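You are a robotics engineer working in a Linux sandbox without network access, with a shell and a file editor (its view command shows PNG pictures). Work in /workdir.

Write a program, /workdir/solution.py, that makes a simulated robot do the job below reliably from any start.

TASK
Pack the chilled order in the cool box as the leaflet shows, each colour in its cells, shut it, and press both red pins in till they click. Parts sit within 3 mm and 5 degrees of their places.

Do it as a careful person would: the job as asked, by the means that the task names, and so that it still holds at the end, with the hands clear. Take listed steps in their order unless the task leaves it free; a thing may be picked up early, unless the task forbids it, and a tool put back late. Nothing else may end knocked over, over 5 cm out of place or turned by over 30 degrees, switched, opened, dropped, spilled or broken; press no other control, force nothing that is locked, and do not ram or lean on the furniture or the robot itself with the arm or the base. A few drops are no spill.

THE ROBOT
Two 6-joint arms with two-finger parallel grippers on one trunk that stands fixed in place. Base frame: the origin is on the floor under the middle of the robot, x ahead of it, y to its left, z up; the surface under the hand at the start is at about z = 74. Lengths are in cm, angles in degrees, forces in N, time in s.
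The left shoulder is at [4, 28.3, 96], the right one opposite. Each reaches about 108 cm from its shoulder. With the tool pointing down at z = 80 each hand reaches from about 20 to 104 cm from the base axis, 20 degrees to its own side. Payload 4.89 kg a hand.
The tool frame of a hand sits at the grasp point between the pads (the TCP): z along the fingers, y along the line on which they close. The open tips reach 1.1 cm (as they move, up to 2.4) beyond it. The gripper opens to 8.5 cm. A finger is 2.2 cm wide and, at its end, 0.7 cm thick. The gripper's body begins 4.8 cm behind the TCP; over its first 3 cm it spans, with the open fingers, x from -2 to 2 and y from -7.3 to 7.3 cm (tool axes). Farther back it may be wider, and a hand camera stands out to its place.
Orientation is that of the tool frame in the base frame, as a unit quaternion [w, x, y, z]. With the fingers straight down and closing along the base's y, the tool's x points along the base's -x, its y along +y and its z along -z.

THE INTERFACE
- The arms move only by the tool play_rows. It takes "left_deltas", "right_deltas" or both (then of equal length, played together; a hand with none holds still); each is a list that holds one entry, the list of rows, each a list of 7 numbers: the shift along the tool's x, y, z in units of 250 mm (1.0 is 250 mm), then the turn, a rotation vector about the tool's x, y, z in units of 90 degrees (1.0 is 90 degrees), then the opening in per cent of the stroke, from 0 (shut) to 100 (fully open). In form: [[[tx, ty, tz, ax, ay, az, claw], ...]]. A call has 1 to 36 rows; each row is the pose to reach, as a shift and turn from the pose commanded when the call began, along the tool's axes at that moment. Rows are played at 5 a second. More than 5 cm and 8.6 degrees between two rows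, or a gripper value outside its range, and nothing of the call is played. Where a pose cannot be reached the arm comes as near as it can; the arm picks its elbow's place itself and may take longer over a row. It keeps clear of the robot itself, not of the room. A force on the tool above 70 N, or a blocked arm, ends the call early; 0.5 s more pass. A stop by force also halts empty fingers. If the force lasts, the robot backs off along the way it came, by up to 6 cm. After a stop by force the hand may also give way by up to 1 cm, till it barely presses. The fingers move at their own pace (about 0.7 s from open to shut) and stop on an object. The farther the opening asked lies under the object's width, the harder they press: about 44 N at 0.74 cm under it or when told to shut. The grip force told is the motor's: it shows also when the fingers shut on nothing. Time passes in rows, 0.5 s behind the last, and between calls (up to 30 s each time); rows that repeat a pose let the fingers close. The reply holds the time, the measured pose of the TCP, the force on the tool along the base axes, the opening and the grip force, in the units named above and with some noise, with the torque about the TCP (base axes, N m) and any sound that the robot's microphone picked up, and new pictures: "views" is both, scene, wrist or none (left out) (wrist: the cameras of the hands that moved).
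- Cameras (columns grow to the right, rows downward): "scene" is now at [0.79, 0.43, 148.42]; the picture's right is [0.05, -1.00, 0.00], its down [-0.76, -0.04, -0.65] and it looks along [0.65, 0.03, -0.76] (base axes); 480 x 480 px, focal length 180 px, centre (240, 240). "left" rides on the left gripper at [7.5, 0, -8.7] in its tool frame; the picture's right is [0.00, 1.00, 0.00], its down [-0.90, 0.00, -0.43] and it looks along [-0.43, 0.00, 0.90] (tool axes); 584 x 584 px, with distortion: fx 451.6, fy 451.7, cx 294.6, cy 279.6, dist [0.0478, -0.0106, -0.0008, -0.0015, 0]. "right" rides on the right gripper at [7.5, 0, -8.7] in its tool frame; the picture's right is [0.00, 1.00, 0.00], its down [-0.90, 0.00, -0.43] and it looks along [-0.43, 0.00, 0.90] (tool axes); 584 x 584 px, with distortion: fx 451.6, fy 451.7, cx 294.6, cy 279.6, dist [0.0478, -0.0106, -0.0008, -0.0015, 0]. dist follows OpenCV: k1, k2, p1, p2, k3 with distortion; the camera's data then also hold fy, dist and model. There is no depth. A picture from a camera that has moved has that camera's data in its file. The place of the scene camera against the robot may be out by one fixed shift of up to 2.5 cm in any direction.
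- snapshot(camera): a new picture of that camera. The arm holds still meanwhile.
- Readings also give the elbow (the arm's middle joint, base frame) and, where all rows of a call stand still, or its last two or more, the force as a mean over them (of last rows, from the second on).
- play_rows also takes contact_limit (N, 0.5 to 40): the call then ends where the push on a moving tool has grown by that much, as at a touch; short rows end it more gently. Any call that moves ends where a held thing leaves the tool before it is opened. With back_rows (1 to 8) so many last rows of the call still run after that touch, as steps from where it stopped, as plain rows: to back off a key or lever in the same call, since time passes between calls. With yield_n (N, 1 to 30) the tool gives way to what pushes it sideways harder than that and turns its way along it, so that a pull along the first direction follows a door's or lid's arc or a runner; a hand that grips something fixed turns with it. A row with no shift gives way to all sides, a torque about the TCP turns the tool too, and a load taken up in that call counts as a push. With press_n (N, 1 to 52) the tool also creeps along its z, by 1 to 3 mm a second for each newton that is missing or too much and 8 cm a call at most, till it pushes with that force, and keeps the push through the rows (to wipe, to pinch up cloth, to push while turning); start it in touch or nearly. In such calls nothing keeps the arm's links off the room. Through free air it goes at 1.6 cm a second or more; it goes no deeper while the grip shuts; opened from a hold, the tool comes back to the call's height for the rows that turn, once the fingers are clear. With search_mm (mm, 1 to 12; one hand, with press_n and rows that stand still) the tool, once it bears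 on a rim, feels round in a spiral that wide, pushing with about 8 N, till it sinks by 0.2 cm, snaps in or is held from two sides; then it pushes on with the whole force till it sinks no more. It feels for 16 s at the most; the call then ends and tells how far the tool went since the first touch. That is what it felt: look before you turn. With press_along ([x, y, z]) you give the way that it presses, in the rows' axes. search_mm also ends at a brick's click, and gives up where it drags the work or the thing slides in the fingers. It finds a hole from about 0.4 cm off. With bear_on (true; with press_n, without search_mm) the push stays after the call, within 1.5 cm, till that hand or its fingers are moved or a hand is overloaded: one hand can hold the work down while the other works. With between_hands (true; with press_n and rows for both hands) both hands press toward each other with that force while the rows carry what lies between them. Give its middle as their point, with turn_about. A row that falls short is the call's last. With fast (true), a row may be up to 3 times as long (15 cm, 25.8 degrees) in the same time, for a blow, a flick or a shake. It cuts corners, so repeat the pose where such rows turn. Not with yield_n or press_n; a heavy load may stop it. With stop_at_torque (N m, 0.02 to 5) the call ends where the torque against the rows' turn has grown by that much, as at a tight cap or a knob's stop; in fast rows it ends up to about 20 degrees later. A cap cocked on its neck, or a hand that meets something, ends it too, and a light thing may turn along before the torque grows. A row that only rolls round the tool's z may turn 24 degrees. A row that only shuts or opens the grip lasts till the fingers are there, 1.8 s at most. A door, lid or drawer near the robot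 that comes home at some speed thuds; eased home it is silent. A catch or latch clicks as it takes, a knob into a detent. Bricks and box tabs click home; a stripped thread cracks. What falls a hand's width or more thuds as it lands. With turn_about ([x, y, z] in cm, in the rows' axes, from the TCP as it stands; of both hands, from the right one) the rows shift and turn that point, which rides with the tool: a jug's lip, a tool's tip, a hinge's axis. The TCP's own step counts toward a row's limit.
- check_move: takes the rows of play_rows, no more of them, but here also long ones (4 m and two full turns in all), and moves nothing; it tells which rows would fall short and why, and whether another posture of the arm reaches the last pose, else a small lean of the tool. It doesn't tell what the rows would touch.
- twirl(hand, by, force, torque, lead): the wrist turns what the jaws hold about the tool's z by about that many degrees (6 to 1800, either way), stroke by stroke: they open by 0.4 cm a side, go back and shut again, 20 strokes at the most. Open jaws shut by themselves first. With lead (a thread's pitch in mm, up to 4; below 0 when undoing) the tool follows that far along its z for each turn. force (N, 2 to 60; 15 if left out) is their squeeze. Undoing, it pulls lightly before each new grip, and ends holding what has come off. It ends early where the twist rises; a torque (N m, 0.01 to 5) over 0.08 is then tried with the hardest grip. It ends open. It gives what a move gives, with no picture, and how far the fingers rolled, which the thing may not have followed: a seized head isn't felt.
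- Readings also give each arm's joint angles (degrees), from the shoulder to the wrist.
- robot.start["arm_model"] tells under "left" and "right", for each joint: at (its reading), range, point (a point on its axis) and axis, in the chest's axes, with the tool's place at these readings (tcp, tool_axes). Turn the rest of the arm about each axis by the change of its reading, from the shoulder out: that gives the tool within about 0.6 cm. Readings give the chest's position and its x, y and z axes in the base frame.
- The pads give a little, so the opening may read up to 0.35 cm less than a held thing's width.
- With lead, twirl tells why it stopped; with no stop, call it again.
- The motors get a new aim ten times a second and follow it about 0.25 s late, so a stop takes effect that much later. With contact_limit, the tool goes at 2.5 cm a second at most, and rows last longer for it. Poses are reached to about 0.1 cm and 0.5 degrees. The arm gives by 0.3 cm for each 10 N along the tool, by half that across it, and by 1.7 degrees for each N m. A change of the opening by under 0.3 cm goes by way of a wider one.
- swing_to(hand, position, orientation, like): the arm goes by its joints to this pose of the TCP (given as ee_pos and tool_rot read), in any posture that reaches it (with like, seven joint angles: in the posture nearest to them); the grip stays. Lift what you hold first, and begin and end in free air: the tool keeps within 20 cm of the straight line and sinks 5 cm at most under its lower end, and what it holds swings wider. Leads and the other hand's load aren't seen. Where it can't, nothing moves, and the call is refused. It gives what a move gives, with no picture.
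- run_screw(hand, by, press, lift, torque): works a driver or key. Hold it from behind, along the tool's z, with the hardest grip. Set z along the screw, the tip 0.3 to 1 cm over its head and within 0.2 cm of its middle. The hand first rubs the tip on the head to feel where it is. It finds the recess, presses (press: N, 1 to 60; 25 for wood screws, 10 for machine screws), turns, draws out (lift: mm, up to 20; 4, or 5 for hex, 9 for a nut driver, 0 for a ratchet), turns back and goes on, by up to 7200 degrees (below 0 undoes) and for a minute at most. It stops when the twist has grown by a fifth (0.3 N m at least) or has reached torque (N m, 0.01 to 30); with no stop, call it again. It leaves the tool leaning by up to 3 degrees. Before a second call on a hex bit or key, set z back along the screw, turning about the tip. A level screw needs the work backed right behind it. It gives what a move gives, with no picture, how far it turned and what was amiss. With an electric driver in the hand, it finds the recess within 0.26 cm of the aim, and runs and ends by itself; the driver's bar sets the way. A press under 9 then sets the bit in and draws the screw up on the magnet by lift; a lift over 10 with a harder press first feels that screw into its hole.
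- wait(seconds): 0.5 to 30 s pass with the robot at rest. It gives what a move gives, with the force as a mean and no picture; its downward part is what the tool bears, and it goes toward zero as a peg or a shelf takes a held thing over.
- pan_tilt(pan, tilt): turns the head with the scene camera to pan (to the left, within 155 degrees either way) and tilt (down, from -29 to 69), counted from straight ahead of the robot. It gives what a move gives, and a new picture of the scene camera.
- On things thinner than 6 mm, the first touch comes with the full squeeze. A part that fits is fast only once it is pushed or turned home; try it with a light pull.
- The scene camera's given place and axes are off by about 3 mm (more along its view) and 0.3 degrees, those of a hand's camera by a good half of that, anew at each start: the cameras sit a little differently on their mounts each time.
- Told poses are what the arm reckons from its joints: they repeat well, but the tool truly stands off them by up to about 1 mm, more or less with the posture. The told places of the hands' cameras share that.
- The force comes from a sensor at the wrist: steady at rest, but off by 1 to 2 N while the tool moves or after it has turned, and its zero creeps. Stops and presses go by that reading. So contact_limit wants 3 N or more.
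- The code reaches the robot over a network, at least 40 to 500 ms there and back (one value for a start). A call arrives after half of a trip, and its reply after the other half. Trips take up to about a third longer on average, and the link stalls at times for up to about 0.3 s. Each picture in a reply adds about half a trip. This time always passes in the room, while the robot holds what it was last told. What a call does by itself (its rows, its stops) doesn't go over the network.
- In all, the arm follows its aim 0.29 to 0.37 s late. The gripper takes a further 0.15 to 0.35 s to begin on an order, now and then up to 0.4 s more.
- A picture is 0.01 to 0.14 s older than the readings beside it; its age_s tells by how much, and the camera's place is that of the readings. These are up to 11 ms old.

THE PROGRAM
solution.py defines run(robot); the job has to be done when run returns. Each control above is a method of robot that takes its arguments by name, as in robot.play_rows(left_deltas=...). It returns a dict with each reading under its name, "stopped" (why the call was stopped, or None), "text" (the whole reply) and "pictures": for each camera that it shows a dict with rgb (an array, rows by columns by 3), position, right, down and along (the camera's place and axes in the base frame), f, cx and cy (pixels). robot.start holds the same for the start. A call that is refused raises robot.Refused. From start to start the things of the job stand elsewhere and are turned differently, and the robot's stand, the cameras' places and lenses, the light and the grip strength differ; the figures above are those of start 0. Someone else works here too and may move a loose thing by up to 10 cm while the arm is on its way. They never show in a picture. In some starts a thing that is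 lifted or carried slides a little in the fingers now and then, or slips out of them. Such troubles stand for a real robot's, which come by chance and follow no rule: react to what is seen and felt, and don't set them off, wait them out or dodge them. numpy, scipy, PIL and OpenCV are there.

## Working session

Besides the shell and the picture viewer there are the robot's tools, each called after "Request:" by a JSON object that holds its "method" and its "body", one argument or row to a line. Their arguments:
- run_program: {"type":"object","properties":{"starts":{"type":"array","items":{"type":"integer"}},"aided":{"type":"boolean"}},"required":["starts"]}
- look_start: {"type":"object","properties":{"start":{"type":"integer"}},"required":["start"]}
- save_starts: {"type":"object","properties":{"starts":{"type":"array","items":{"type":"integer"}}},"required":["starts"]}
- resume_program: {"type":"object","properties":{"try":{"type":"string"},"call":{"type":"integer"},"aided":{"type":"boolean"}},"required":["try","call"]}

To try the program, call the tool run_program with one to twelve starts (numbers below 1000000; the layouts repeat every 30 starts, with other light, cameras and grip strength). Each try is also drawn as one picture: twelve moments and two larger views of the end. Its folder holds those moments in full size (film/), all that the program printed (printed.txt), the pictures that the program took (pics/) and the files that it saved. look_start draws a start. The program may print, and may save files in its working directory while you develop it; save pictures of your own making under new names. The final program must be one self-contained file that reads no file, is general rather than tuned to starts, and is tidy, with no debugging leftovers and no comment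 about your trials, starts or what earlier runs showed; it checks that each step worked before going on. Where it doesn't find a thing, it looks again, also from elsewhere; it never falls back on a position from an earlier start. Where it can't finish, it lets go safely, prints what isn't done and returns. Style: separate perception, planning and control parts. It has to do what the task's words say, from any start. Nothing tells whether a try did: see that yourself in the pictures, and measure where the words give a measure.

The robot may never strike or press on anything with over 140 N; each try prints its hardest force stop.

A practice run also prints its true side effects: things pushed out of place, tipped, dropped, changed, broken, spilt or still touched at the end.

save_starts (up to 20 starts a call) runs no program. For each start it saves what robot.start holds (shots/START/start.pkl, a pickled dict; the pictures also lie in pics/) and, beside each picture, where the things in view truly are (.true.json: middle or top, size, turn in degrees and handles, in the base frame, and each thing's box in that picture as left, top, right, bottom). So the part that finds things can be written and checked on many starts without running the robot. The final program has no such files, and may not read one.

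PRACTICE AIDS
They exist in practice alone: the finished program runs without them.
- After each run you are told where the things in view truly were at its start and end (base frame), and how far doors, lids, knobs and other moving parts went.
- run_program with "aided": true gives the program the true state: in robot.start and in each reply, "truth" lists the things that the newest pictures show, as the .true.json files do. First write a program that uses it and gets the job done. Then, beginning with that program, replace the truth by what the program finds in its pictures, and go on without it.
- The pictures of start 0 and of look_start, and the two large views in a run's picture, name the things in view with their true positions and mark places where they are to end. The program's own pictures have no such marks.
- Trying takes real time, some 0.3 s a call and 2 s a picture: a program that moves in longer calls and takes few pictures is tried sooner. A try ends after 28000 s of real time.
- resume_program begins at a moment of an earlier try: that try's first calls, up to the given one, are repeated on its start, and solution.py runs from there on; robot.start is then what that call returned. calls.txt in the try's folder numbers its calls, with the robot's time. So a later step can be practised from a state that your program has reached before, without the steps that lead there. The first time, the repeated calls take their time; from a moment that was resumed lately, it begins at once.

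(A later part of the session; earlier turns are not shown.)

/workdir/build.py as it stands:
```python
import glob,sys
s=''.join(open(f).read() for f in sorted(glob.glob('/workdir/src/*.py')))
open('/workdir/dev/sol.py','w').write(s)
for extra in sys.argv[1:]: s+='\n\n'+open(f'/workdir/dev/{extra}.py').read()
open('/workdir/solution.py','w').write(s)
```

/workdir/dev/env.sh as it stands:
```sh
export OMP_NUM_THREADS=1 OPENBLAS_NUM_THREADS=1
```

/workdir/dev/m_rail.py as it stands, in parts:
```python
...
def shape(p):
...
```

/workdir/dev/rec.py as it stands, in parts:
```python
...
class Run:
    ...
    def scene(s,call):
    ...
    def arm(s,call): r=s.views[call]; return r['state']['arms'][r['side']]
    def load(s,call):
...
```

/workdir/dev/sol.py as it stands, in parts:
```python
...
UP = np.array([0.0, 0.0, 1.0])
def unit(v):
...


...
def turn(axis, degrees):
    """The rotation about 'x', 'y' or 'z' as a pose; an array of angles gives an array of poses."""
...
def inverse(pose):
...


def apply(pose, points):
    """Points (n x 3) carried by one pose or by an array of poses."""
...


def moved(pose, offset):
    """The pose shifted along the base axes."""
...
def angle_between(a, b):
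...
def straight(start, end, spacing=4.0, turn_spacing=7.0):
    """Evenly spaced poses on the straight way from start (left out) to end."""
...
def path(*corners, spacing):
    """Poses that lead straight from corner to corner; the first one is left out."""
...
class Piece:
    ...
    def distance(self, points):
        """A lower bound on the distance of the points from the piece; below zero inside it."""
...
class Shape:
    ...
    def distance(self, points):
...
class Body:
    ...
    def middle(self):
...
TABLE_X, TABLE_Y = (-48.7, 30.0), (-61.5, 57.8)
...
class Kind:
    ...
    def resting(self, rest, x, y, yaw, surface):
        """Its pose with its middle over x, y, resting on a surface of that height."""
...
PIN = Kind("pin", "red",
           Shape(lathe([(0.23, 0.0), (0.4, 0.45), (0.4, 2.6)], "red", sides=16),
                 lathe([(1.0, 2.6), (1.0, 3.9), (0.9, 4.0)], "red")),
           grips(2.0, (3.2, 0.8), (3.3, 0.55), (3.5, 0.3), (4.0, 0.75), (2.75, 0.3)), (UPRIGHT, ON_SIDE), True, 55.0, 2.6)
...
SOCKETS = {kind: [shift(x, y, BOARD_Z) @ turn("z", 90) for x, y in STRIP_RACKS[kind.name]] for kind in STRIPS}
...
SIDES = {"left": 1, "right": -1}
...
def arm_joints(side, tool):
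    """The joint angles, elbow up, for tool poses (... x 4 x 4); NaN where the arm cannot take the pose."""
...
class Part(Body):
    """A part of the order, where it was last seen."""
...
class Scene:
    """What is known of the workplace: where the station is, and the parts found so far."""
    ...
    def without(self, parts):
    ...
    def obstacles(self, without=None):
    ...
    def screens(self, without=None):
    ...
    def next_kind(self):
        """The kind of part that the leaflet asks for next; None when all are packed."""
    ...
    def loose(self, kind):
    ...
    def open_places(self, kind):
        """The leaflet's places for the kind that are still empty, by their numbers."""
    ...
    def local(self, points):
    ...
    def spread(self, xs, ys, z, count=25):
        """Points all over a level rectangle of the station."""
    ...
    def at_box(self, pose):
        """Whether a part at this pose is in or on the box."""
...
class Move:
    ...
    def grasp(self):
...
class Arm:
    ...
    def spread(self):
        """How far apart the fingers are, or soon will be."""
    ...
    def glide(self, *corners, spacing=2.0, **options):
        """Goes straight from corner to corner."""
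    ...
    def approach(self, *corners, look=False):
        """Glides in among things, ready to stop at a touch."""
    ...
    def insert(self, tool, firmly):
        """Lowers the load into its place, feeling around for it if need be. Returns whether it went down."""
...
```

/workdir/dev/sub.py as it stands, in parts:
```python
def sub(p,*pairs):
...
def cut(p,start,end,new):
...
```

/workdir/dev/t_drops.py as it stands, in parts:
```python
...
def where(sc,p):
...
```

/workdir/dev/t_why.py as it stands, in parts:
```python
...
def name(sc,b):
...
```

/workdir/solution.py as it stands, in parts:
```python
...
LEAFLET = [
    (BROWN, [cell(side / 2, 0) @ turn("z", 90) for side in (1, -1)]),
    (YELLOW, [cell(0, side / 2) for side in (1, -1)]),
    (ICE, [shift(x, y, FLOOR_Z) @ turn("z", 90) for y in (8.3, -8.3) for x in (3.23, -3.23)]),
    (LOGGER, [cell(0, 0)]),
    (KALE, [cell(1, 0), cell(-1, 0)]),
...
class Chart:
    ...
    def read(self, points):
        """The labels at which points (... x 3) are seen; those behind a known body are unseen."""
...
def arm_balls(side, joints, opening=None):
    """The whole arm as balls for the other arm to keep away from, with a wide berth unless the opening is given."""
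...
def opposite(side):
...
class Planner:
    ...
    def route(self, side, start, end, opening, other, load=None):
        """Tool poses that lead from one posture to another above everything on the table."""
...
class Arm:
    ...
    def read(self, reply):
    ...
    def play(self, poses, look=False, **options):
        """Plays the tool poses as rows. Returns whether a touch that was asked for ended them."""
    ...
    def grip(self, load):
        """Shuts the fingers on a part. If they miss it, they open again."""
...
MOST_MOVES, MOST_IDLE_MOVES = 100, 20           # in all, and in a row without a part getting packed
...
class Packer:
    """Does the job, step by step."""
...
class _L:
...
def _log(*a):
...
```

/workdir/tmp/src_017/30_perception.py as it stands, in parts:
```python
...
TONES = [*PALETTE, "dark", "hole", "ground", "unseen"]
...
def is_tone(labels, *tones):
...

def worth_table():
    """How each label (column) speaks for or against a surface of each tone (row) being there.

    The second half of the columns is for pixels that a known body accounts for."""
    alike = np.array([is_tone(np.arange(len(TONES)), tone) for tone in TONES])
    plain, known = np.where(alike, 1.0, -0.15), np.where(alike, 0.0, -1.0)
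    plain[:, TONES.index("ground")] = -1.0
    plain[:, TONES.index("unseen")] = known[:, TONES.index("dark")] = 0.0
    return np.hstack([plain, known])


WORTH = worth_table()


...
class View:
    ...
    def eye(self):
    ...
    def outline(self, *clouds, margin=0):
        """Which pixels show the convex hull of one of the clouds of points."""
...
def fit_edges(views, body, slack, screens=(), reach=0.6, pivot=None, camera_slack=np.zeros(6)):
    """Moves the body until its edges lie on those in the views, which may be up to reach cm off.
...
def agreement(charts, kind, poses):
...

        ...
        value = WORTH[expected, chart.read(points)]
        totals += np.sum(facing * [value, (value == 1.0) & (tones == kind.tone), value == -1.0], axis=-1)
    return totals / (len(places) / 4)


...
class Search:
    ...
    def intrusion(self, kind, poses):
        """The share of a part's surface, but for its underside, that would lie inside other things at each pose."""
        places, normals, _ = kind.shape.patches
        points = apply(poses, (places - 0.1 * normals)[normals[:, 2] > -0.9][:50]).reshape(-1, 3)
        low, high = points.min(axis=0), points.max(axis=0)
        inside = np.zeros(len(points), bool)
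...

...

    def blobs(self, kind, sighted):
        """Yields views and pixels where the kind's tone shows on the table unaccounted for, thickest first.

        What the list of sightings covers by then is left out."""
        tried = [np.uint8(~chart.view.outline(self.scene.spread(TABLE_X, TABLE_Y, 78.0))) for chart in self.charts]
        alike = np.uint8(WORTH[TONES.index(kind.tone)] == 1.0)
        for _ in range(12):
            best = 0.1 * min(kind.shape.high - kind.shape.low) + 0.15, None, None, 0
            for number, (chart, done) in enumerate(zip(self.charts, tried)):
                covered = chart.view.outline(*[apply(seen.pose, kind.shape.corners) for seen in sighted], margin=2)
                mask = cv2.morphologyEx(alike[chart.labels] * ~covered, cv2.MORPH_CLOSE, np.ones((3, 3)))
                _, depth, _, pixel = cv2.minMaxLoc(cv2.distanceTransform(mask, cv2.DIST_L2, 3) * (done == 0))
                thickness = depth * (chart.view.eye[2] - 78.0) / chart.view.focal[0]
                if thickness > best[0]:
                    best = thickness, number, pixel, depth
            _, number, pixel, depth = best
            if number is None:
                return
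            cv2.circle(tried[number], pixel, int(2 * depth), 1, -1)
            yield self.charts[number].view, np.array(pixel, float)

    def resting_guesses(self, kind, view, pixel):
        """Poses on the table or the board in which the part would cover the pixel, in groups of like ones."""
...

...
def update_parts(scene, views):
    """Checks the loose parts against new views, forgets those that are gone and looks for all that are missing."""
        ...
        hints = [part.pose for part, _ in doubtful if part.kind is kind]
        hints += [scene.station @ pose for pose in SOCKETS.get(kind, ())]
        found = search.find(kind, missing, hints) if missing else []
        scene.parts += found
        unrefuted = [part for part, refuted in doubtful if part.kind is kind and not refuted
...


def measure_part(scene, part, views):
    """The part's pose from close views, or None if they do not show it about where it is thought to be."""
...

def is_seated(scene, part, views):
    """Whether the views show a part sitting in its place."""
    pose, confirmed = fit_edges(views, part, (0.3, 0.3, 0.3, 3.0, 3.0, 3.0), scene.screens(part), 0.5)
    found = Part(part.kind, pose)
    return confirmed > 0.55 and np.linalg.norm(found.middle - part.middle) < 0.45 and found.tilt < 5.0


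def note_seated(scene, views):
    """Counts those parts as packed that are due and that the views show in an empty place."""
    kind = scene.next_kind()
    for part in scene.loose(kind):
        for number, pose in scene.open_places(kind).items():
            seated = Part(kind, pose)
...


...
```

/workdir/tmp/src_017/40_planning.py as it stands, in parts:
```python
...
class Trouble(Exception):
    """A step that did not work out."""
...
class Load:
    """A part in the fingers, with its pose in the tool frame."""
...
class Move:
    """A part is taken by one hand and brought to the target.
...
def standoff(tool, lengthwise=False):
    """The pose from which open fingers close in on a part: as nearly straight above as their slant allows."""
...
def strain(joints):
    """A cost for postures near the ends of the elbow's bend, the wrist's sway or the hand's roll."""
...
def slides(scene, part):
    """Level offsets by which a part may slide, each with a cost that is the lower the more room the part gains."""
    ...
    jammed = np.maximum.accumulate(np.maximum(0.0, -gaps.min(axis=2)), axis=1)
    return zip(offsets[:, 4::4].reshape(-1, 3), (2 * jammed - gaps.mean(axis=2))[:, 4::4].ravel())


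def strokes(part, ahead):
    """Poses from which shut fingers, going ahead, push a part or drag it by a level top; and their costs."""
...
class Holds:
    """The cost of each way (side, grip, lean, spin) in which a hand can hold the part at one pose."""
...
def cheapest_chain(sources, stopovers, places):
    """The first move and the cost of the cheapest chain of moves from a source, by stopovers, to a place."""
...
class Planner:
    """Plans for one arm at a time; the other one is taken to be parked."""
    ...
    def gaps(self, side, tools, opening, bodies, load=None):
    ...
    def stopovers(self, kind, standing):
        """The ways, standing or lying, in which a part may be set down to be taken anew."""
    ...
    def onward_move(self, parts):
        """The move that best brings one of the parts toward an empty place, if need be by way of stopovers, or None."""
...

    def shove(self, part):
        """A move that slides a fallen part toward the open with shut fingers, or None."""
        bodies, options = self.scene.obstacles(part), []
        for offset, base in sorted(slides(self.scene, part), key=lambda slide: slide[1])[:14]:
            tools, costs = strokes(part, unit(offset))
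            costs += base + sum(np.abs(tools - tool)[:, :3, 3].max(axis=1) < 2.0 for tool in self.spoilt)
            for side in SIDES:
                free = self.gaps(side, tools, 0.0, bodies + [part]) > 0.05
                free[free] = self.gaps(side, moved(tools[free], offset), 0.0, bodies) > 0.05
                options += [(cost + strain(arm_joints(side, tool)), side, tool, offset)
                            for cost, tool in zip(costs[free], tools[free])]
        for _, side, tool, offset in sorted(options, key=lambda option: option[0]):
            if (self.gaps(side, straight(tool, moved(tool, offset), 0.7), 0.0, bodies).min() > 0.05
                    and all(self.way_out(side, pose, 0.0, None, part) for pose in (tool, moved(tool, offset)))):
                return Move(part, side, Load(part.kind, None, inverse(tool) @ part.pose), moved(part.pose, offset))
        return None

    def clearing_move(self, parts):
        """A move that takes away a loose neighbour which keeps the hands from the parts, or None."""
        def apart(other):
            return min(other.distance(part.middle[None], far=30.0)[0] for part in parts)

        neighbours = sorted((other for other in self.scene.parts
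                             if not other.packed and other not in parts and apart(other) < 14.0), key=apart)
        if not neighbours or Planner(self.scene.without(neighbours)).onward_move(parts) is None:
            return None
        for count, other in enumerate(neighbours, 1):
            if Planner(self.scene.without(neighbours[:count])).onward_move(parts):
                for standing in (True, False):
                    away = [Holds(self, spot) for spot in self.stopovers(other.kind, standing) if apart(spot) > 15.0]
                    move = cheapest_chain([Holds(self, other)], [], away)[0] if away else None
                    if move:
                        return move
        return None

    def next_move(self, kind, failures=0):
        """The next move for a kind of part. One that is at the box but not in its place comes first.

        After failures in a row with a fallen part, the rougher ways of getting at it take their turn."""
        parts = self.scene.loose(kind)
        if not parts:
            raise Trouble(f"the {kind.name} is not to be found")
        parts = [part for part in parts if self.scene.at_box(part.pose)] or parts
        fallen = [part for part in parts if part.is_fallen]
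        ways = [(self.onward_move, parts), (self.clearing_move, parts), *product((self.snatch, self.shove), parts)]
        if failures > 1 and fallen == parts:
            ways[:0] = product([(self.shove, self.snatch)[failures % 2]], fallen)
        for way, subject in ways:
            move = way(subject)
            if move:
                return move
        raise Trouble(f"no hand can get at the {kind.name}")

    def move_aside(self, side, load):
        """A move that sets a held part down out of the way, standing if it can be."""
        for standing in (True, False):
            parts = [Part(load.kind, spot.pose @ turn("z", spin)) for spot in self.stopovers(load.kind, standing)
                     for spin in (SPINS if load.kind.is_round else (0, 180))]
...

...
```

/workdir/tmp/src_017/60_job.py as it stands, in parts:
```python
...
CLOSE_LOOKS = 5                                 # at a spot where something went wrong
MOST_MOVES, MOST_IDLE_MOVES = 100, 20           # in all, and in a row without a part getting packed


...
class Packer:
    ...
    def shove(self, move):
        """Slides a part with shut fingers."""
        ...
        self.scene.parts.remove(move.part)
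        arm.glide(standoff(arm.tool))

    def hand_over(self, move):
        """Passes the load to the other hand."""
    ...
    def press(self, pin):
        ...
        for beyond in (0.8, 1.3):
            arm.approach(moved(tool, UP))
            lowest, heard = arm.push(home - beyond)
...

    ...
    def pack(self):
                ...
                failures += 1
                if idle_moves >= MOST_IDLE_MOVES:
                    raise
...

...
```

```bash
cd /workdir; for s in 1 4 7; do echo start$s; grep -E 'DROP|thud' runs/017_start$s/log.txt | sed 's/stopped in row//; s/M \[[^]]*\]//; s/F \[[^]]*\]//' | cut -c1-90 | head -14; done; grep -v '   \.' runs/017_start1/log.txt | grep -B8 -A6 'no room' | cut -c1-170
```

```text
start1
[29 124] DROP ice block [ -3.96 -39.32  86.43]
[31 128] {'stopped': None, 't': 128.1, 'heard': 'thud'}
[31 128]    . r 4 {} [ 75.32 -32.35  95.74]   w 3.6 0.0  heard: thud
[73 293] DROP ice block [-25.85  -5.44  86.69]
[75 297]    . l 4 {} [53.23  1.71 95.97]   w 3.6 0.1  heard: thud
[85 333] DROP ice block [-25.91  -5.44  80.41]
[121 472] DROP temperature logger [-21.88 -13.91  87.06]
[123 479]    . l 4 {} [57.42 -6.94 96.35]   w 3.92 0.1  heard: thud
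[145 550] DROP kale juice [  1.54 -26.32  86.77]
[168 627] DROP carrot juice [-15.12 -42.31  87.77]
[170 631]    . r 4 {} [ 64.13 -35.35  97.32]   w 3.88 0.0  heard: thud
[202 770] DROP lid [-4.64 23.47 86.41]
[215 821] DROP lid [-1.4  9.6 90.1]
[296 1248] DROP pin [ -3.18 -14.79  87.3 ]
start4
[29 124] DROP ice block [  6.82 -32.37  86.45]
[63 244] DROP ice block [-23.39  -8.12  89.  ]
[65 250] {'stopped': None, 't': 249.7, 'heard': 'thud'}
[65 250]    . r 4 {} [45.86 -6.16 98.21]   w 3.64 0.0  heard: thud
[86 329] DROP ice block [-31.49  17.06  84.92]
[88 334]    . l 4 {} [37.78 19.16 94.17]   w 3.64 0.0  heard: thud
[138 534] DROP temperature logger [ 10.3  -17.78  86.43]
[643 2839] DROP kale juice [ -5.49 -15.99  87.79]
[645 2845]    . r 4 {} [ 63.78 -13.96  97.3 ]   w 3.89 0.2  heard: thud
[666 2916] DROP carrot juice [-2.03 -7.59 86.92]
[701 3058] DROP lid [-3.88 33.81 86.58]
[703 3061]    . l 4 {} [65.39 35.84 94.37]   w 3.92 0.2  heard: thud
[713 3092] DROP lid [-1.05 26.95 86.74]
[785 3446] DROP pin [ 0.49 14.12 90.7 ]
start7
[40 151] DROP ice block [ 3.81 -1.51 87.04]
[85 314] DROP ice block [-7.53 -6.37 89.51]
[148 558] DROP ice block [-38.26  -1.49  81.4 ]
[174 637] DROP temperature logger [  4.63 -18.13  86.96]
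[209 766] DROP kale juice [ 3.28 -8.61 87.75]
[259 946] DROP carrot juice [  3.74 -26.71  86.72]
[293 1076] DROP lid [-4.07 20.8  87.35]
[333 1243] DROP lid [-7.61 25.08 86.94]
[335 1246] {'stopped': None, 't': 1246.5, 'heard': 'thud'}
[335 1246]    . l 4 {} [61.89 37.18 94.74]   w 3.87 0.0  heard: thud
[384 1428] DROP pin [ 0.07 13.82 87.64]
[459 1721] DROP pin [ -4.88 -28.45  93.27]
[461 1726]    . r 4 {} [ 60.4  -15.41  96.48]   w 3.51 0.1  heard: thud
[499 1872]    . l 30 {} [ 69.28 -11.83  94.02]   w 0.0 27.0  13 (left hand): the held thin
[341 1418] place w1.96
[341 1418] DROP pin [-27.14 -12.24  88.24]
[343 1422] TROUBLE place it was let fall
[343 1422] recover [-30.87  -9.54  90.46]
[348 1437] update 5 views 2.1s missing [] gone [] new [('pin', array([-34.39,  -9.01,  74.84]), 78)]
[348 1437] pick pin left at[-34.39  -9.01  74.84] tilt78 grip4 slant26/53 -> 1 [-0.   13.8  82.55]
[349 1447]    measure_part q0.93 d(-0.01 -0.03 -0.01|-0.2 -0.1 -0.0)
[350 1453]    measure_part q0.98 d(-0.07 -0.00 -0.08|0.7 2.4 -0.1)
[350 1453] TROUBLE pick the left hand has no room
[350 1453] recover [-32.77  -9.43  79.85]
[357 1478] update 5 views 0.3s missing [] gone [] new []
[357 1478] shove pin left at[-34.47  -9.04  74.75] tilt80 slant0 roll-0 SHOVE [-3.93 -0.76  0.  ]
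[358 1487]    measure_part q0.99 d(0.04 -0.00 -0.02|0.3 -1.0 0.1)
[359 1493]    measure_part q0.86 d(0.04 0.00 -0.01|0.5 -2.3 0.7)
[362 1502] recover [-34.52  -9.46  79.88]
```

```bash
cd /workdir; cat > /tmp/e.py <<'E'
import sys; sys.path.insert(0,'/workdir/dev')
from sub import *
V='src/30_perception.py'; P='src/40_planning.py'; J='src/60_job.py'
cut(V,'def worth_table():','WORTH = worth_table()','''def worth_table():
    """How each label (column) speaks for or against a surface of each tone (row) being there.

    The second half of the columns is for pixels that a known body, or the shade on it, may account for."""
    dark, ground, unseen = map(TONES.index, ("dark", "ground", "unseen"))
    alike = np.array([is_tone(np.arange(len(TONES)), tone) for tone in TONES])
    plain, known = np.where(alike, 1.0, -0.15), np.where(alike, 0.0, -1.0)
    plain[:, ground], plain[:, unseen] = -1.0, 0.0
    known[:, dark], known[dark, dark] = 0.0, 0.6
    return np.hstack([plain, known])


''')
sub(V,('(value == 1.0) & (tones == kind.tone)','(value > 0) & (tones == kind.tone)'),
('''        """The share of a part's surface, but for its underside, that would lie inside other things at each pose."""
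        places, normals, _ = kind.shape.patches
        points = apply(poses, (places - 0.1 * normals)[normals[:, 2] > -0.9][:50]).reshape(-1, 3)
''','''        """The share of a part that would lie inside other things at each pose; a foot or a pin's shaft may do so."""
        places, normals, _ = kind.shape.patches
        exposed = places[:, 2] > PIN.entry if kind is PIN else normals[:, 2] > -0.9
        points = apply(poses, (places - 0.1 * normals)[exposed][:50]).reshape(-1, 3)
'''),
('''        hints += [scene.station @ pose for pose in SOCKETS.get(kind, ())]
''','''        hints += [scene.station @ pose for pose in SOCKETS.get(kind, ())]
        hints += scene.open_places(kind).values() if kind is scene.next_kind() else []
'''))
cut(V,'    def blobs(self, kind, sighted):','    def resting_guesses(','''    def blobs(self, kind, sighted):
        """Yields views and pixels where the kind's tone shows on the table, the clearest and thickest blobs first.

        What the list of sightings covers by then is left out."""
        def thickest(chart, fresh):
            covered = chart.view.outline(*[apply(seen.pose, kind.shape.corners) for seen in sighted], margin=2)
            mask = cv2.morphologyEx(np.uint8((worth >= least)[chart.labels] & ~covered), cv2.MORPH_CLOSE, np.ones((3, 3)))
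            _, radius, _, pixel = cv2.minMaxLoc(cv2.distanceTransform(mask, cv2.DIST_L2, 3) * fresh)
            return radius * (chart.view.eye[2] - 78.0) / chart.view.focal[0], radius, pixel, chart.view, fresh

        worth = WORTH[TONES.index(kind.tone)]
        for least in np.unique(worth[worth > 0])[::-1]:
            untried = [np.uint8(chart.view.outline(self.scene.spread(TABLE_X, TABLE_Y, 78.0))) for chart in self.charts]
            for _ in range(12):
                thickness, radius, pixel, view, fresh = max(map(thickest, self.charts, untried), key=lambda blob: blob[0])
                if thickness < 0.1 * min(kind.shape.high - kind.shape.low) + 0.15:
                    break
                cv2.circle(fresh, pixel, int(2 * radius), 0, -1)
                yield view, np.array(pixel, float)

''')
cut(V,'def is_seated(','def note_seated(','''def is_seated(scene, part, views):
    """Whether the views show a part sitting in its place. A pin, being yet to be pressed, may stand a little higher."""
    for rise in (0.0, 0.45) if part.kind is PIN else (0.0,):
        seated = Part(part.kind, moved(part.pose, rise * UP))
        pose, confirmed = fit_edges(views, seated, (0.3, 0.3, 0.3, 3.0, 3.0, 3.0), scene.screens(part), 0.5)
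        found = Part(part.kind, pose)
        if confirmed > 0.55 and np.linalg.norm(found.middle - seated.middle) < 0.45 and found.tilt < 5.0:
            return True
    return False


''')
sub(J,('arm.approach(moved(tool, UP))','arm.approach(moved(tool, 1.3 * UP))'),
('MOST_MOVES, MOST_IDLE_MOVES = 100, 20           # in all, and in a row without a part getting packed',
 'MOST_MOVES, MOST_IDLE_MOVES = 100, 20           # in all, and in a row without a part getting packed\nMOST_FAILURES = 7                               # in a row'),
('if idle_moves >= MOST_IDLE_MOVES:','if failures >= MOST_FAILURES or idle_moves >= MOST_IDLE_MOVES:'))
cut(P,'    def clearing_move(self, parts):','    def move_aside(','''    def clearing_move(self, parts):
        """A move that takes away a loose neighbour which keeps the hands from the parts, or None."""
        def apart(other):
            return min(other.distance(part.middle[None], far=30.0)[0] for part in parts)

        def would_free(others):
            planner = Planner(self.scene.without(others))
            return planner.onward_move(parts) or stuck and any(map(planner.snatch, parts))

        neighbours = sorted((other for other in self.scene.parts
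                             if not other.packed and other not in parts and apart(other) < 14.0), key=apart)
        stuck = neighbours and not any(map(self.snatch, parts))
        if not neighbours or not would_free(neighbours):
            return None
        for count, other in enumerate(neighbours, 1):
            if would_free(neighbours[:count]):
                for standing in (True, False):
                    away = [Holds(self, spot) for spot in self.stopovers(other.kind, standing) if apart(spot) > 15.0]
                    move = cheapest_chain([Holds(self, other)], [], away)[0] if away else None
                    if move:
                        return move
        return None

    def next_move(self, kind, failures=0):
        """The next move for a kind of part. One that is at the box but not in its place comes first.

        After failures in a row with a fallen part, the rougher ways of getting at it take their turn."""
        parts = self.scene.loose(kind)
        if not parts:
            raise Trouble(f"the {kind.name} is not to be found")
        parts = [part for part in parts if self.scene.at_box(part.pose)] or parts
        ways = [(self.onward_move, parts), (self.clearing_move, parts), *product((self.snatch, self.shove), parts)]
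        if failures > 1 and all(part.is_fallen for part in parts):
            ways[:0] = product([(self.shove, self.snatch)[failures % 2]], parts)
        for way, subject in ways:
            move = way(subject)
            if move:
                return move
        raise Trouble(f"no hand can get at the {kind.name}")

''')
E
python3 /tmp/e.py; python3 build.py; . dev/env.sh; cat > /tmp/t.py <<'E'
import sys,time; sys.path.insert(0,'/workdir/dev')
from rec import *
R=Run('017_start4')
for cs in ((141,142,143,144,145),(147,148,149,150,151),(187,188,189,190,191),(228,229,230,231,232),(269,270,271,272,273),(310,311,312,313,314)):
    sc=R.scene(151); V=[R.view(c) for c in cs if c in R.views]; t0=time.time(); S.update_parts(sc,V)
    print(cs[0],len(V),'%.0fs'%(time.time()-t0),[(sc.local([p.middle])[0],round(p.tilt)) for p in sc.parts if p.kind is S.LOGGER])
sc=R.scene(146); p=[p for p in sc.parts if p.kind is S.LOGGER][0]; print('measure',S.measure_part(sc,p,[R.view(146)]) is not None)
R=Run('017_start7'); sc=R.scene(487); pin=[p for p in sc.parts if p.kind is S.PIN and not p.packed][0]; print('seated',S.is_seated(sc,pin,[R.view(487)]))
sc.parts.remove(pin); V=[R.view(c) for c in range(488,493)]; S.update_parts(sc,V); S.note_seated(sc,V); print([(sc.local([p.middle])[0],p.place) for p in sc.parts if p.kind is S.PIN])
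sc=R.scene(505)
for p in sc.parts:
    if p.packed and not sc.at_box(p.pose) and p.kind is not S.PIN: p.place=None
t0=time.time(); m=S.Planner(sc).next_move(S.PIN); print(m.part.kind.name,sc.local([m.part.middle]),m.is_rough,'%.0fs'%(time.time()-t0))
E
python3 /tmp/t.py
```

```text
141 5 4s [(array([ 12.63, -18.92,  80.06]), 32)]
147 5 11s [(array([ 12.67, -18.94,  80.06]), 32)]
187 5 16s [(array([ 12.55, -18.95,  80.02]), 32)]
228 5 3s [(array([ 12.56, -18.96,  79.98]), 32)]
269 5 24s [(array([ 11.38, -18.48,  77.98]), 149)]
310 5 3s [(array([ 12.56, -18.97,  79.98]), 32)]
measure True
seated True
[(array([ 0.  , 13.8 , 84.55]), 1), (array([  0.  , -13.8 ,  84.55]), 0)]Traceback (most recent call last):
  File "/tmp/t.py", line 13, in <module>
    t0=time.time(); m=S.Planner(sc).next_move(S.PIN); print(m.part.kind.name,sc.local([m.part.middle]),m.is_rough,'%.0fs'%(time.time()-t0))
                      ~~~~~~~~~~~~~~~~~~~~~~~^^^^^^^
  File "/workdir/dev/sol.py", line 1790, in next_move
    raise Trouble(f"the {kind.name} is not to be found")
sol.Trouble: the pin is not to be found
```

```bash
cd /workdir; . dev/env.sh; cat > /tmp/t.py <<'E'
import sys,time; sys.path.insert(0,'/workdir/dev')
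from rec import *
R=Run('017_start7'); sc=R.scene(504); S.update_parts(sc,[R.view(c) for c in range(500,505)])
for p in sc.parts:
    if p.packed and not sc.at_box(p.pose) and p.kind is not S.PIN: p.place=None
t0=time.time(); m=S.Planner(sc).next_move(S.PIN); print(m.part.kind.name,sc.local([m.part.middle]),m.is_rough,'%.0fs'%(time.time()-t0))
E
python3 /tmp/t.py
cat > dev/drop2.py <<'E'
# ---- dev only: let chosen parts fall during a whole packing, to practise the recovery
_rng=None; _plan=None; _due=[None]
def _fall(arm,W,name):
    _log('DROP',name,_L.packer.scene.local([(W[-1]@arm.load.in_hand)[:3,3]])[0]); w=arm.load.grip.width; _due[0]=None
    if len(W)>1: arm.play(W[:-1])
    arm.load=None; arm.opening=min(w+1.5,8.5); arm.play([W[-1]]*4); raise Trouble('it was let fall')
_pick0=Packer.pick
def _pick1(s,m):
    k=m.part.kind; n=sum(p.packed for p in s.scene.parts if p.kind is k); _due[0]=None
    due=[x for x in _plan[k] if x[0]==n]
    _pick0(s,m)
    if due and m.place is not None and _L.t<_LAST_DROP: _plan[k].remove(due[0]); _due[0]=due[0][1]
Packer.pick=_pick1
_go0=Packer.go
def _go1(s,arm,joints,look=False):
    if arm.load is None or _due[0] is None: return _go0(s,arm,joints,look)
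    o=s.arms[opposite(arm.side)]; W=s.planner.route(arm.side,arm.joints,joints,arm.spread,arm_balls(o.side,o.joints),arm.load)
    W=path(arm.tool,*W,spacing=1.0)
    if _due[0]=='box': n=int(np.sum(np.linalg.norm(W[:,:3,3]-W[-1,:3,3],axis=1)>_rng.uniform(0,7)))+1
    else: n=int(len(W)*_rng.uniform(.08,1))
    _fall(arm,W[:max(1,n)],arm.load.kind.name)
Packer.go=_go1
_pack0=Packer.pack; MOST_MOVES=200; MOST_FAILURES=5
_nm=Planner.next_move
def _nm1(s,kind,*a):
    if _L.t>_CAP or kind.name.startswith(_STOP): raise SystemError('cap')
    return _nm(s,kind,*a)
Planner.next_move=_nm1
def _pack1(s):
    global _rng,_plan
    _rng=np.random.default_rng(int(abs(s.scene.station[0,3]*1000+s.scene.station[1,3]*77))+_SEED)
    _plan={k:list(_PLAN.get(k.name.split()[0],[])) for k,_ in LEAFLET}
    try: _pack0(s)
    except SystemError: raise Trouble('practice over')
Packer.pack=_pack1
E
cat > dev/d_box.py <<'E'
_SEED=2; _CAP=2500; _LAST_DROP=2000; _STOP='none'
_PLAN={'ice':[(1,'box'),(3,'box')],'temperature':[(0,'box'),(0,'box')],'kale':[(1,'box')],'beet':[(0,'box')],'carrot':[(1,'box'),(3,'box')],'lid':[(0,'box')],'pin':[(0,'box')]}
E
cp -r src tmp/src_018; python3 build.py hook d_box drop2; python3 -c "import ast;ast.parse(open('solution.py').read())"
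```

```text
Traceback (most recent call last):
  File "/tmp/t.py", line 6, in <module>
    t0=time.time(); m=S.Planner(sc).next_move(S.PIN); print(m.part.kind.name,sc.local([m.part.middle]),m.is_rough,'%.0fs'%(time.time()-t0))
                      ~~~~~~~~~~~~~~~~~~~~~~~^^^^^^^
  File "/workdir/dev/sol.py", line 1799, in next_move
    raise Trouble(f"no hand can get at the {kind.name}")
sol.Trouble: no hand can get at the pin
```

```bash
cd /workdir; . dev/env.sh; cat > /tmp/t.py <<'E'
import sys,time; sys.path.insert(0,'/workdir/dev')
from rec import *
R=Run('017_start7'); sc=R.scene(504); S.update_parts(sc,[R.view(c) for c in range(500,505)])
pin=[p for p in sc.parts if p.kind is S.PIN and not p.packed][0]
print('tip',sc.local(S.apply(pin.pose,[(0,0,0),(0,0,4)])))
for p in sc.parts:
    if p is not pin and np.linalg.norm(p.middle-pin.middle)<16: print(p.kind.name,sc.local([p.middle]),p.packed)
sc.parts=[p for p in sc.parts if p is pin or sc.at_box(p.pose)]
P=S.Planner(sc)
for w,s in ((P.onward_move,[pin]),(P.snatch,pin),(P.shove,pin)):
    t0=time.time(); m=w(s); print(w.__name__,m and (m.side,S.angle_between(m.grasp[:3,2],-S.UP)),'%.0fs'%(time.time()-t0))
# pins lying or leaning anywhere around the two ends of the shut box
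rng=np.random.default_rng(0); res=[]
for i in range(40):
    while True:
        x,y=rng.uniform(-10,10),rng.choice([-1,1])*rng.uniform(12,18)
        pose=S.PIN.resting(S.turn('y',rng.choice([78,180],p=[.8,.2])),*S.apply(sc.station,[(x,y,0)])[0,:2],rng.uniform(0,360),S.BOARD_Z); q=S.Part(S.PIN,pose)
        if min(b.distance(S.apply(pose,S.PIN.shape.skin)).min() for b in sc.screens(pin))>0.02: break
    s2=S.Scene(sc.station,[p for p in sc.parts if p is not pin]+[q]); t0=time.time()
    try: m=S.Planner(s2).next_move(S.PIN); r='shove' if m.load.grip is None else 'snatch' if m.target is None else 'onward'
    except S.Trouble: r='NONE'
    res.append(r)
    if r in('NONE','shove'): print(r,round(x,1),round(y,1),round(q.tilt),np.round(q.pose[:2,2],1),'%.0fs'%(time.time()-t0),flush=True)
print({r:res.count(r) for r in set(res)})
E
timeout 550 python3 /tmp/t.py
```

```text
tip [[ -5.25 -11.87  78.42]
 [ -3.9  -14.77  76.02]]
yellow strip [[-13.98  -8.01  77.72]] True
yellow strip [[-18.97  -8.03  77.68]] True
ice block [[-12.27 -17.84  79.7 ]] True
ice block [[-3.23 -8.3  81.33]] True
ice block [[ 3.23 -8.3  81.33]] True
temperature logger [[-0.   0.  81.1]] True
kale juice [[-4.2  0.  81.2]] True
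carrot juice [[-4.2 -4.2 81.2]] True
onward_move None 8s
snatch None 1s
shove None 8s
shove 2.9 -15.7 78 [ 1. -0.] 15s
shove 1.6 16.0 78 [ 0.9 -0.3] 14s
shove -4.7 -15.2 78 [ 0.9 -0.4] 16s
NONE 4.2 -14.8 78 [ 0.2 -0.9] 15s
shove 9.9 -14.9 78 [ 0.7 -0.7] 13s
shove -3.6 13.4 78 [-0.8  0.5] 15s
NONE 0.8 12.7 78 [1. 0.] 14s
shove 1.4 14.3 78 [-1.   0.1] 13s
{'onward': 16, 'snatch': 16, 'NONE': 2, 'shove': 6}
```

```bash
cd /workdir; . dev/env.sh; cat > /tmp/e.py <<'E'
import sys; sys.path.insert(0,'/workdir/dev')
from sub import *
P='src/40_planning.py'
sub(P,('''    return zip(offsets[:, 4::4].reshape(-1, 3), (2 * jammed - gaps.mean(axis=2))[:, 4::4].ravel())
''','''    return zip(offsets[:, [2, 4, 8]].reshape(-1, 3), (2 * jammed - gaps.mean(axis=2))[:, [2, 4, 8]].ravel())
'''))
cut(P,'    def shove(self, part):','    def clearing_move(','''    def shove(self, part):
        """A move that slides a fallen part toward the open with shut fingers, or None."""
        bodies, ranked = self.scene.obstacles(part), sorted(slides(self.scene, part), key=lambda slide: slide[1])
        for batch in (ranked[:14], ranked[14:]):
            options = []
            for offset, base in batch:
                tools, costs = strokes(part, unit(offset))
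                costs += base + sum(np.abs(tools - tool)[:, :3, 3].max(axis=1) < 2.0 for tool in self.spoilt)
                for side in SIDES:
                    free = self.gaps(side, tools, 0.0, bodies + [part]) > 0.05
                    free[free] = self.gaps(side, moved(tools[free], offset), 0.0, bodies) > 0.05
                    options += [(cost + strain(arm_joints(side, tool)), side, tool, offset)
                                for cost, tool in zip(costs[free], tools[free])]
            for _, side, tool, offset in sorted(options, key=lambda option: option[0]):
                ends = tool, moved(tool, offset)
                for lengthwise in (False, True) if self.gaps(side, straight(*ends, 0.7), 0.0, bodies).min() > 0.05 else ():
                    if all(self.way_out(side, end, 0.0, None, part, lengthwise) for end in ends):
                        load = Load(part.kind, None, inverse(tool) @ part.pose)
                        return Move(part, side, load, moved(part.pose, offset), lengthwise=lengthwise)
        return None

''')
sub('src/60_job.py',('''        arm.glide(standoff(arm.tool))

    def hand_over''','''        arm.glide(standoff(arm.tool, move.lengthwise))

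    def hand_over'''))
E
python3 /tmp/e.py; python3 build.py; cat > /tmp/t3.py <<'E'
import sys,time; sys.path.insert(0,'/workdir/dev')
from rec import *
R=Run('017_start7'); sc=R.scene(504); S.update_parts(sc,[R.view(c) for c in range(500,505)])
pin=[p for p in sc.parts if p.kind is S.PIN and not p.packed][0]
rest=[p for p in sc.parts if p is not pin and sc.at_box(p.pose)]
Q=[pin]+[S.Part(S.PIN,S.PIN.resting(S.turn('y',78),*S.apply(sc.station,[(x,y,0)])[0,:2],yaw,S.BOARD_Z)) for x,y,yaw in ((4.2,-14.8,-77),(0.8,12.7,0),(0,-12.8,180),(3,-13,90))]
for q in Q:
    s2=S.Scene(sc.station,rest+[q]); t0=time.time(); m=S.Planner(s2).shove(q)
    print(sc.local([q.middle])[0],m and (m.side,round(S.angle_between(m.grasp[:3,2],-S.UP)),m.target[:3,3]-q.pose[:3,3],m.lengthwise),'%.0fs'%(time.time()-t0),flush=True)
E
timeout 500 python3 /tmp/t3.py
```

```text
[ -4.57 -13.32  77.22] ('right', 40, array([ 3.98, -0.38,  0.  ]), True) 7s
[  4.2  -14.8   76.06] ('right', 20, array([1.46, 1.36, 0.  ]), False) 13s
[ 0.8  12.7  76.06] ('left', 55, array([-8.,  0.,  0.]), True) 10s
[  0.   -12.8   76.06] ('right', 55, array([-1.  ,  1.73,  0.  ]), True) 14s
[  3.   -13.    76.06] ('right', 40, array([0., 2., 0.]), True) 12s
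```

```bash
cd /workdir; rm -rf tmp/src_018; cp -r src tmp/src_018; python3 build.py hook d_box drop2; python3 -c "import ast;ast.parse(open('solution.py').read())"
```

```text
(no output)
```

Request:
{"method": "run_program", "body": {
  "starts": [3,6,10,17],
  "aided": true
}}

```text
start 3: the program ran to its end; ended at 2178 s after 546 calls; force stops 0; side effects: none; picture: runs/018_start3/film.png
truly, at the start (base frame, cm): cool box lid middle [76.3, 41.7, 78.8], turned 179.0 degrees; ice block middle [57.2, -23.0, 78.5], turned 134.0 degrees; ice block middle [85.2, -38.2, 76.8], turned -170.0 degrees; ice block middle [66.0, -37.1, 78.5], turned 53.0 degrees; ice block middle [69.4, -30.2, 79.7], turned 159.0 degrees; brown grid strip middle [70.3, 20.5, 77.7], turned -90.0 degrees; yellow grid strip middle [70.3, 4.0, 77.7], turned -90.0 degrees; brown grid strip middle [65.3, 20.5, 77.7], turned -90.0 degrees; yellow grid strip middle [65.3, 4.0, 77.7], turned -90.0 degrees; carrot juice bottle middle [98.6, -24.2, 78.4], turned -113.0 degrees; kale juice bottle middle [54.1, -8.9, 75.8], turned 90.0 degrees; carrot juice bottle middle [91.5, -17.8, 79.6], turned -159.0 degrees; beet juice bottle middle [72.6, -5.7, 79.6], turned 83.0 degrees; temperature logger middle [78.9, -36.1, 78.3], turned 60.0 degrees; beet juice bottle middle [93.3, -30.7, 79.6], turned 162.0 degrees; carrot juice bottle middle [77.7, -30.5, 79.6], turned 0.0 degrees
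truly, at the end (base frame, cm): cool box lid middle [84.3, 11.9, 86.4], turned 90.0 degrees; seal pin middle [84.3, -1.9, 83.5], turned -39.0 degrees; seal pin middle [84.3, 25.7, 83.5], turned -19.0 degrees; labelled carton middle [33.0, -65.0, 94.5], turned 178.0 degrees
Looking again, as the brown strip slipped out of the fingers.
Looking again, as it was let fall.
Looking again, as the right hand has no room.
Looking again, as it was let fall.
Looking again, as it was let fall.
Looking again, as it was let fall.
Looking again, as the temperature logger is not where it was.
Looking again, as it was let fall.
Looking again, as it was let fall.
Looking again, as it was let fall.
The order is packed, the lid is on and both pins are home.

start 6: the program ran to its end; ended at 2530 s after 600 calls; force stops 0; side effects: none; picture: runs/018_start6/film.png
truly, at the start (base frame, cm): cool box lid middle [73.8, 34.5, 78.8], turned 0.0 degrees; ice block middle [47.9, -11.1, 76.8], turned -89.0 degrees; ice block middle [48.8, 14.8, 75.0], turned -171.0 degrees; ice block middle [65.1, -43.4, 75.0], turned 27.0 degrees; ice block middle [78.7, -34.1, 79.7], turned -178.0 degrees; brown grid strip middle [65.3, 15.5, 77.7], turned -90.0 degrees; yellow grid strip middle [65.3, -1.0, 77.7], turned -90.0 degrees; brown grid strip middle [60.3, 15.5, 77.7], turned -90.0 degrees; yellow grid strip middle [60.3, -1.0, 77.7], turned -90.0 degrees; carrot juice bottle middle [52.0, -22.9, 78.4], turned 99.0 degrees; kale juice bottle middle [92.8, -21.8, 78.4], turned 35.0 degrees; carrot juice bottle middle [74.8, -41.6, 78.4], turned 45.0 degrees; beet juice bottle middle [84.8, -34.7, 79.6], turned 19.0 degrees; temperature logger middle [92.2,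 -30.4, 78.3], turned -67.0 degrees; beet juice bottle middle [51.3, -16.2, 78.4], turned -143.0 degrees; carrot juice bottle middle [72.8, -34.3, 79.6], turned -164.0 degrees
truly, at the end (base frame, cm): cool box lid middle [79.2, 7.0, 86.4], turned -90.0 degrees; seal pin middle [79.2, -6.8, 84.6], turned -19.0 degrees; seal pin middle [100.4, -17.0, 74.8], turned -74.0 degrees
Looking again, as it was let fall.
Looking again, as the right arm fell short.
Looking again, as the ice block is not where it was.
Looking again, as it was let fall.
Looking again, as it was let fall.
Looking again, as it was let fall.
Looking again, as it was let fall.
Looking again, as it was let fall.
Looking again, as it was let fall.
Looking again, as the pin is not where it was.
Giving up, as practice over. Not done: 1 x pin to put in place, 2 x pin to press.

start 10: the program ran to its end; ended at 2173 s after 564 calls; force stops 0; side effects: none; picture: runs/018_start10/film.png
truly, at the start (base frame, cm): cool box lid middle [66.1, 39.2, 78.8], turned -3.0 degrees; ice block middle [48.3, -18.4, 78.5], turned -75.0 degrees; ice block middle [44.6, -14.7, 75.0], turned 171.0 degrees; ice block middle [74.5, -30.4, 79.7], turned 10.0 degrees; ice block middle [55.3, -43.0, 75.0], turned 97.0 degrees; brown grid strip middle [60.3, 15.5, 77.7], turned -90.0 degrees; yellow grid strip middle [60.3, -1.0, 77.7], turned -90.0 degrees; brown grid strip middle [55.3, 15.5, 77.7], turned -90.0 degrees; yellow grid strip middle [55.3, -1.0, 77.7], turned -90.0 degrees; carrot juice bottle middle [79.8, -40.1, 78.4], turned -87.0 degrees; kale juice bottle middle [71.9, -15.6, 79.6], turned 159.0 degrees; carrot juice bottle middle [61.0, -17.5, 79.6], turned 34.0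 degrees; beet juice bottle middle [93.2, -23.7, 75.8], turned -86.0 degrees; temperature logger middle [74.7, -23.0, 79.5], turned 107.0 degrees; beet juice bottle middle [81.2, -14.2, 79.6], turned -24.0 degrees; carrot juice bottle middle [84.7, -30.3, 79.6], turned 178.0 degrees
truly, at the end (base frame, cm): cool box lid middle [74.4, 7.1, 86.4], turned -90.0 degrees; seal pin middle [74.3, 20.8, 83.5], turned 74.0 degrees; seal pin middle [74.4, -6.8, 83.6], turned 72.0 degrees
Looking again, as it was let fall.
Looking again, as it was let fall.
Looking again, as it was let fall.
Looking again, as it was let fall.
Looking again, as it was let fall.
Looking again, as it was let fall.
Looking again, as the beet juice has moved.
Looking again, as it was let fall.
Looking again, as the carrot juice has moved.
The order is packed, the lid is on and both pins are home.

start 17: the program ran to its end; ended at 2209 s after 608 calls; force stops 0; side effects: none; picture: runs/018_start17/film.png
truly, at the start (base frame, cm): cool box lid middle [65.1, 35.0, 78.8], turned 17.0 degrees; ice block middle [45.8, 2.1, 78.5], turned -58.0 degrees; ice block middle [48.2, -6.9, 78.5], turned 141.0 degrees; ice block middle [63.8, -20.9, 79.7], turned -122.0 degrees; ice block middle [45.5, -24.0, 78.5], turned 30.0 degrees; brown grid strip middle [60.3, 10.5, 77.7], turned -90.0 degrees; yellow grid strip middle [60.3, -6.0, 77.7], turned -90.0 degrees; brown grid strip middle [55.3, 10.5, 77.7], turned -90.0 degrees; yellow grid strip middle [55.3, -6.0, 77.7], turned -90.0 degrees; carrot juice bottle middle [48.7, -37.7, 78.4], turned -88.0 degrees; kale juice bottle middle [83.2, -35.6, 79.6], turned -118.0 degrees; carrot juice bottle middle [52.8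, -22.0, 79.6], turned -31.0 degrees; beet juice bottle middle [79.9, -48.0, 75.8], turned 0.0 degrees; temperature logger middle [66.5, -44.4, 78.3], turned -13.0 degrees; beet juice bottle middle [91.8, -26.2, 78.4], turned -127.0 degrees; carrot juice bottle middle [85.2, -27.2, 79.6], turned 51.0 degrees
truly, at the end (base frame, cm): cool box lid middle [74.3, 2.0, 86.4], turned -90.0 degrees; seal pin middle [74.3, -11.8, 83.5], turned 98.0 degrees; seal pin middle [74.3, 15.8, 83.5], turned 61.0 degrees
Looking again, as it was let fall.
Looking again, as the ice block is not where it was.
Looking again, as the ice block is not where it was.
Looking again, as it was let fall.
Looking again, as it was let fall.
Looking again, as it was let fall.
Looking again, as it was let fall.
Looking again, as it was let fall.
Looking again, as it was let fall.
Looking again, as it was let fall.
The order is packed, the lid is on and both pins are home.
```

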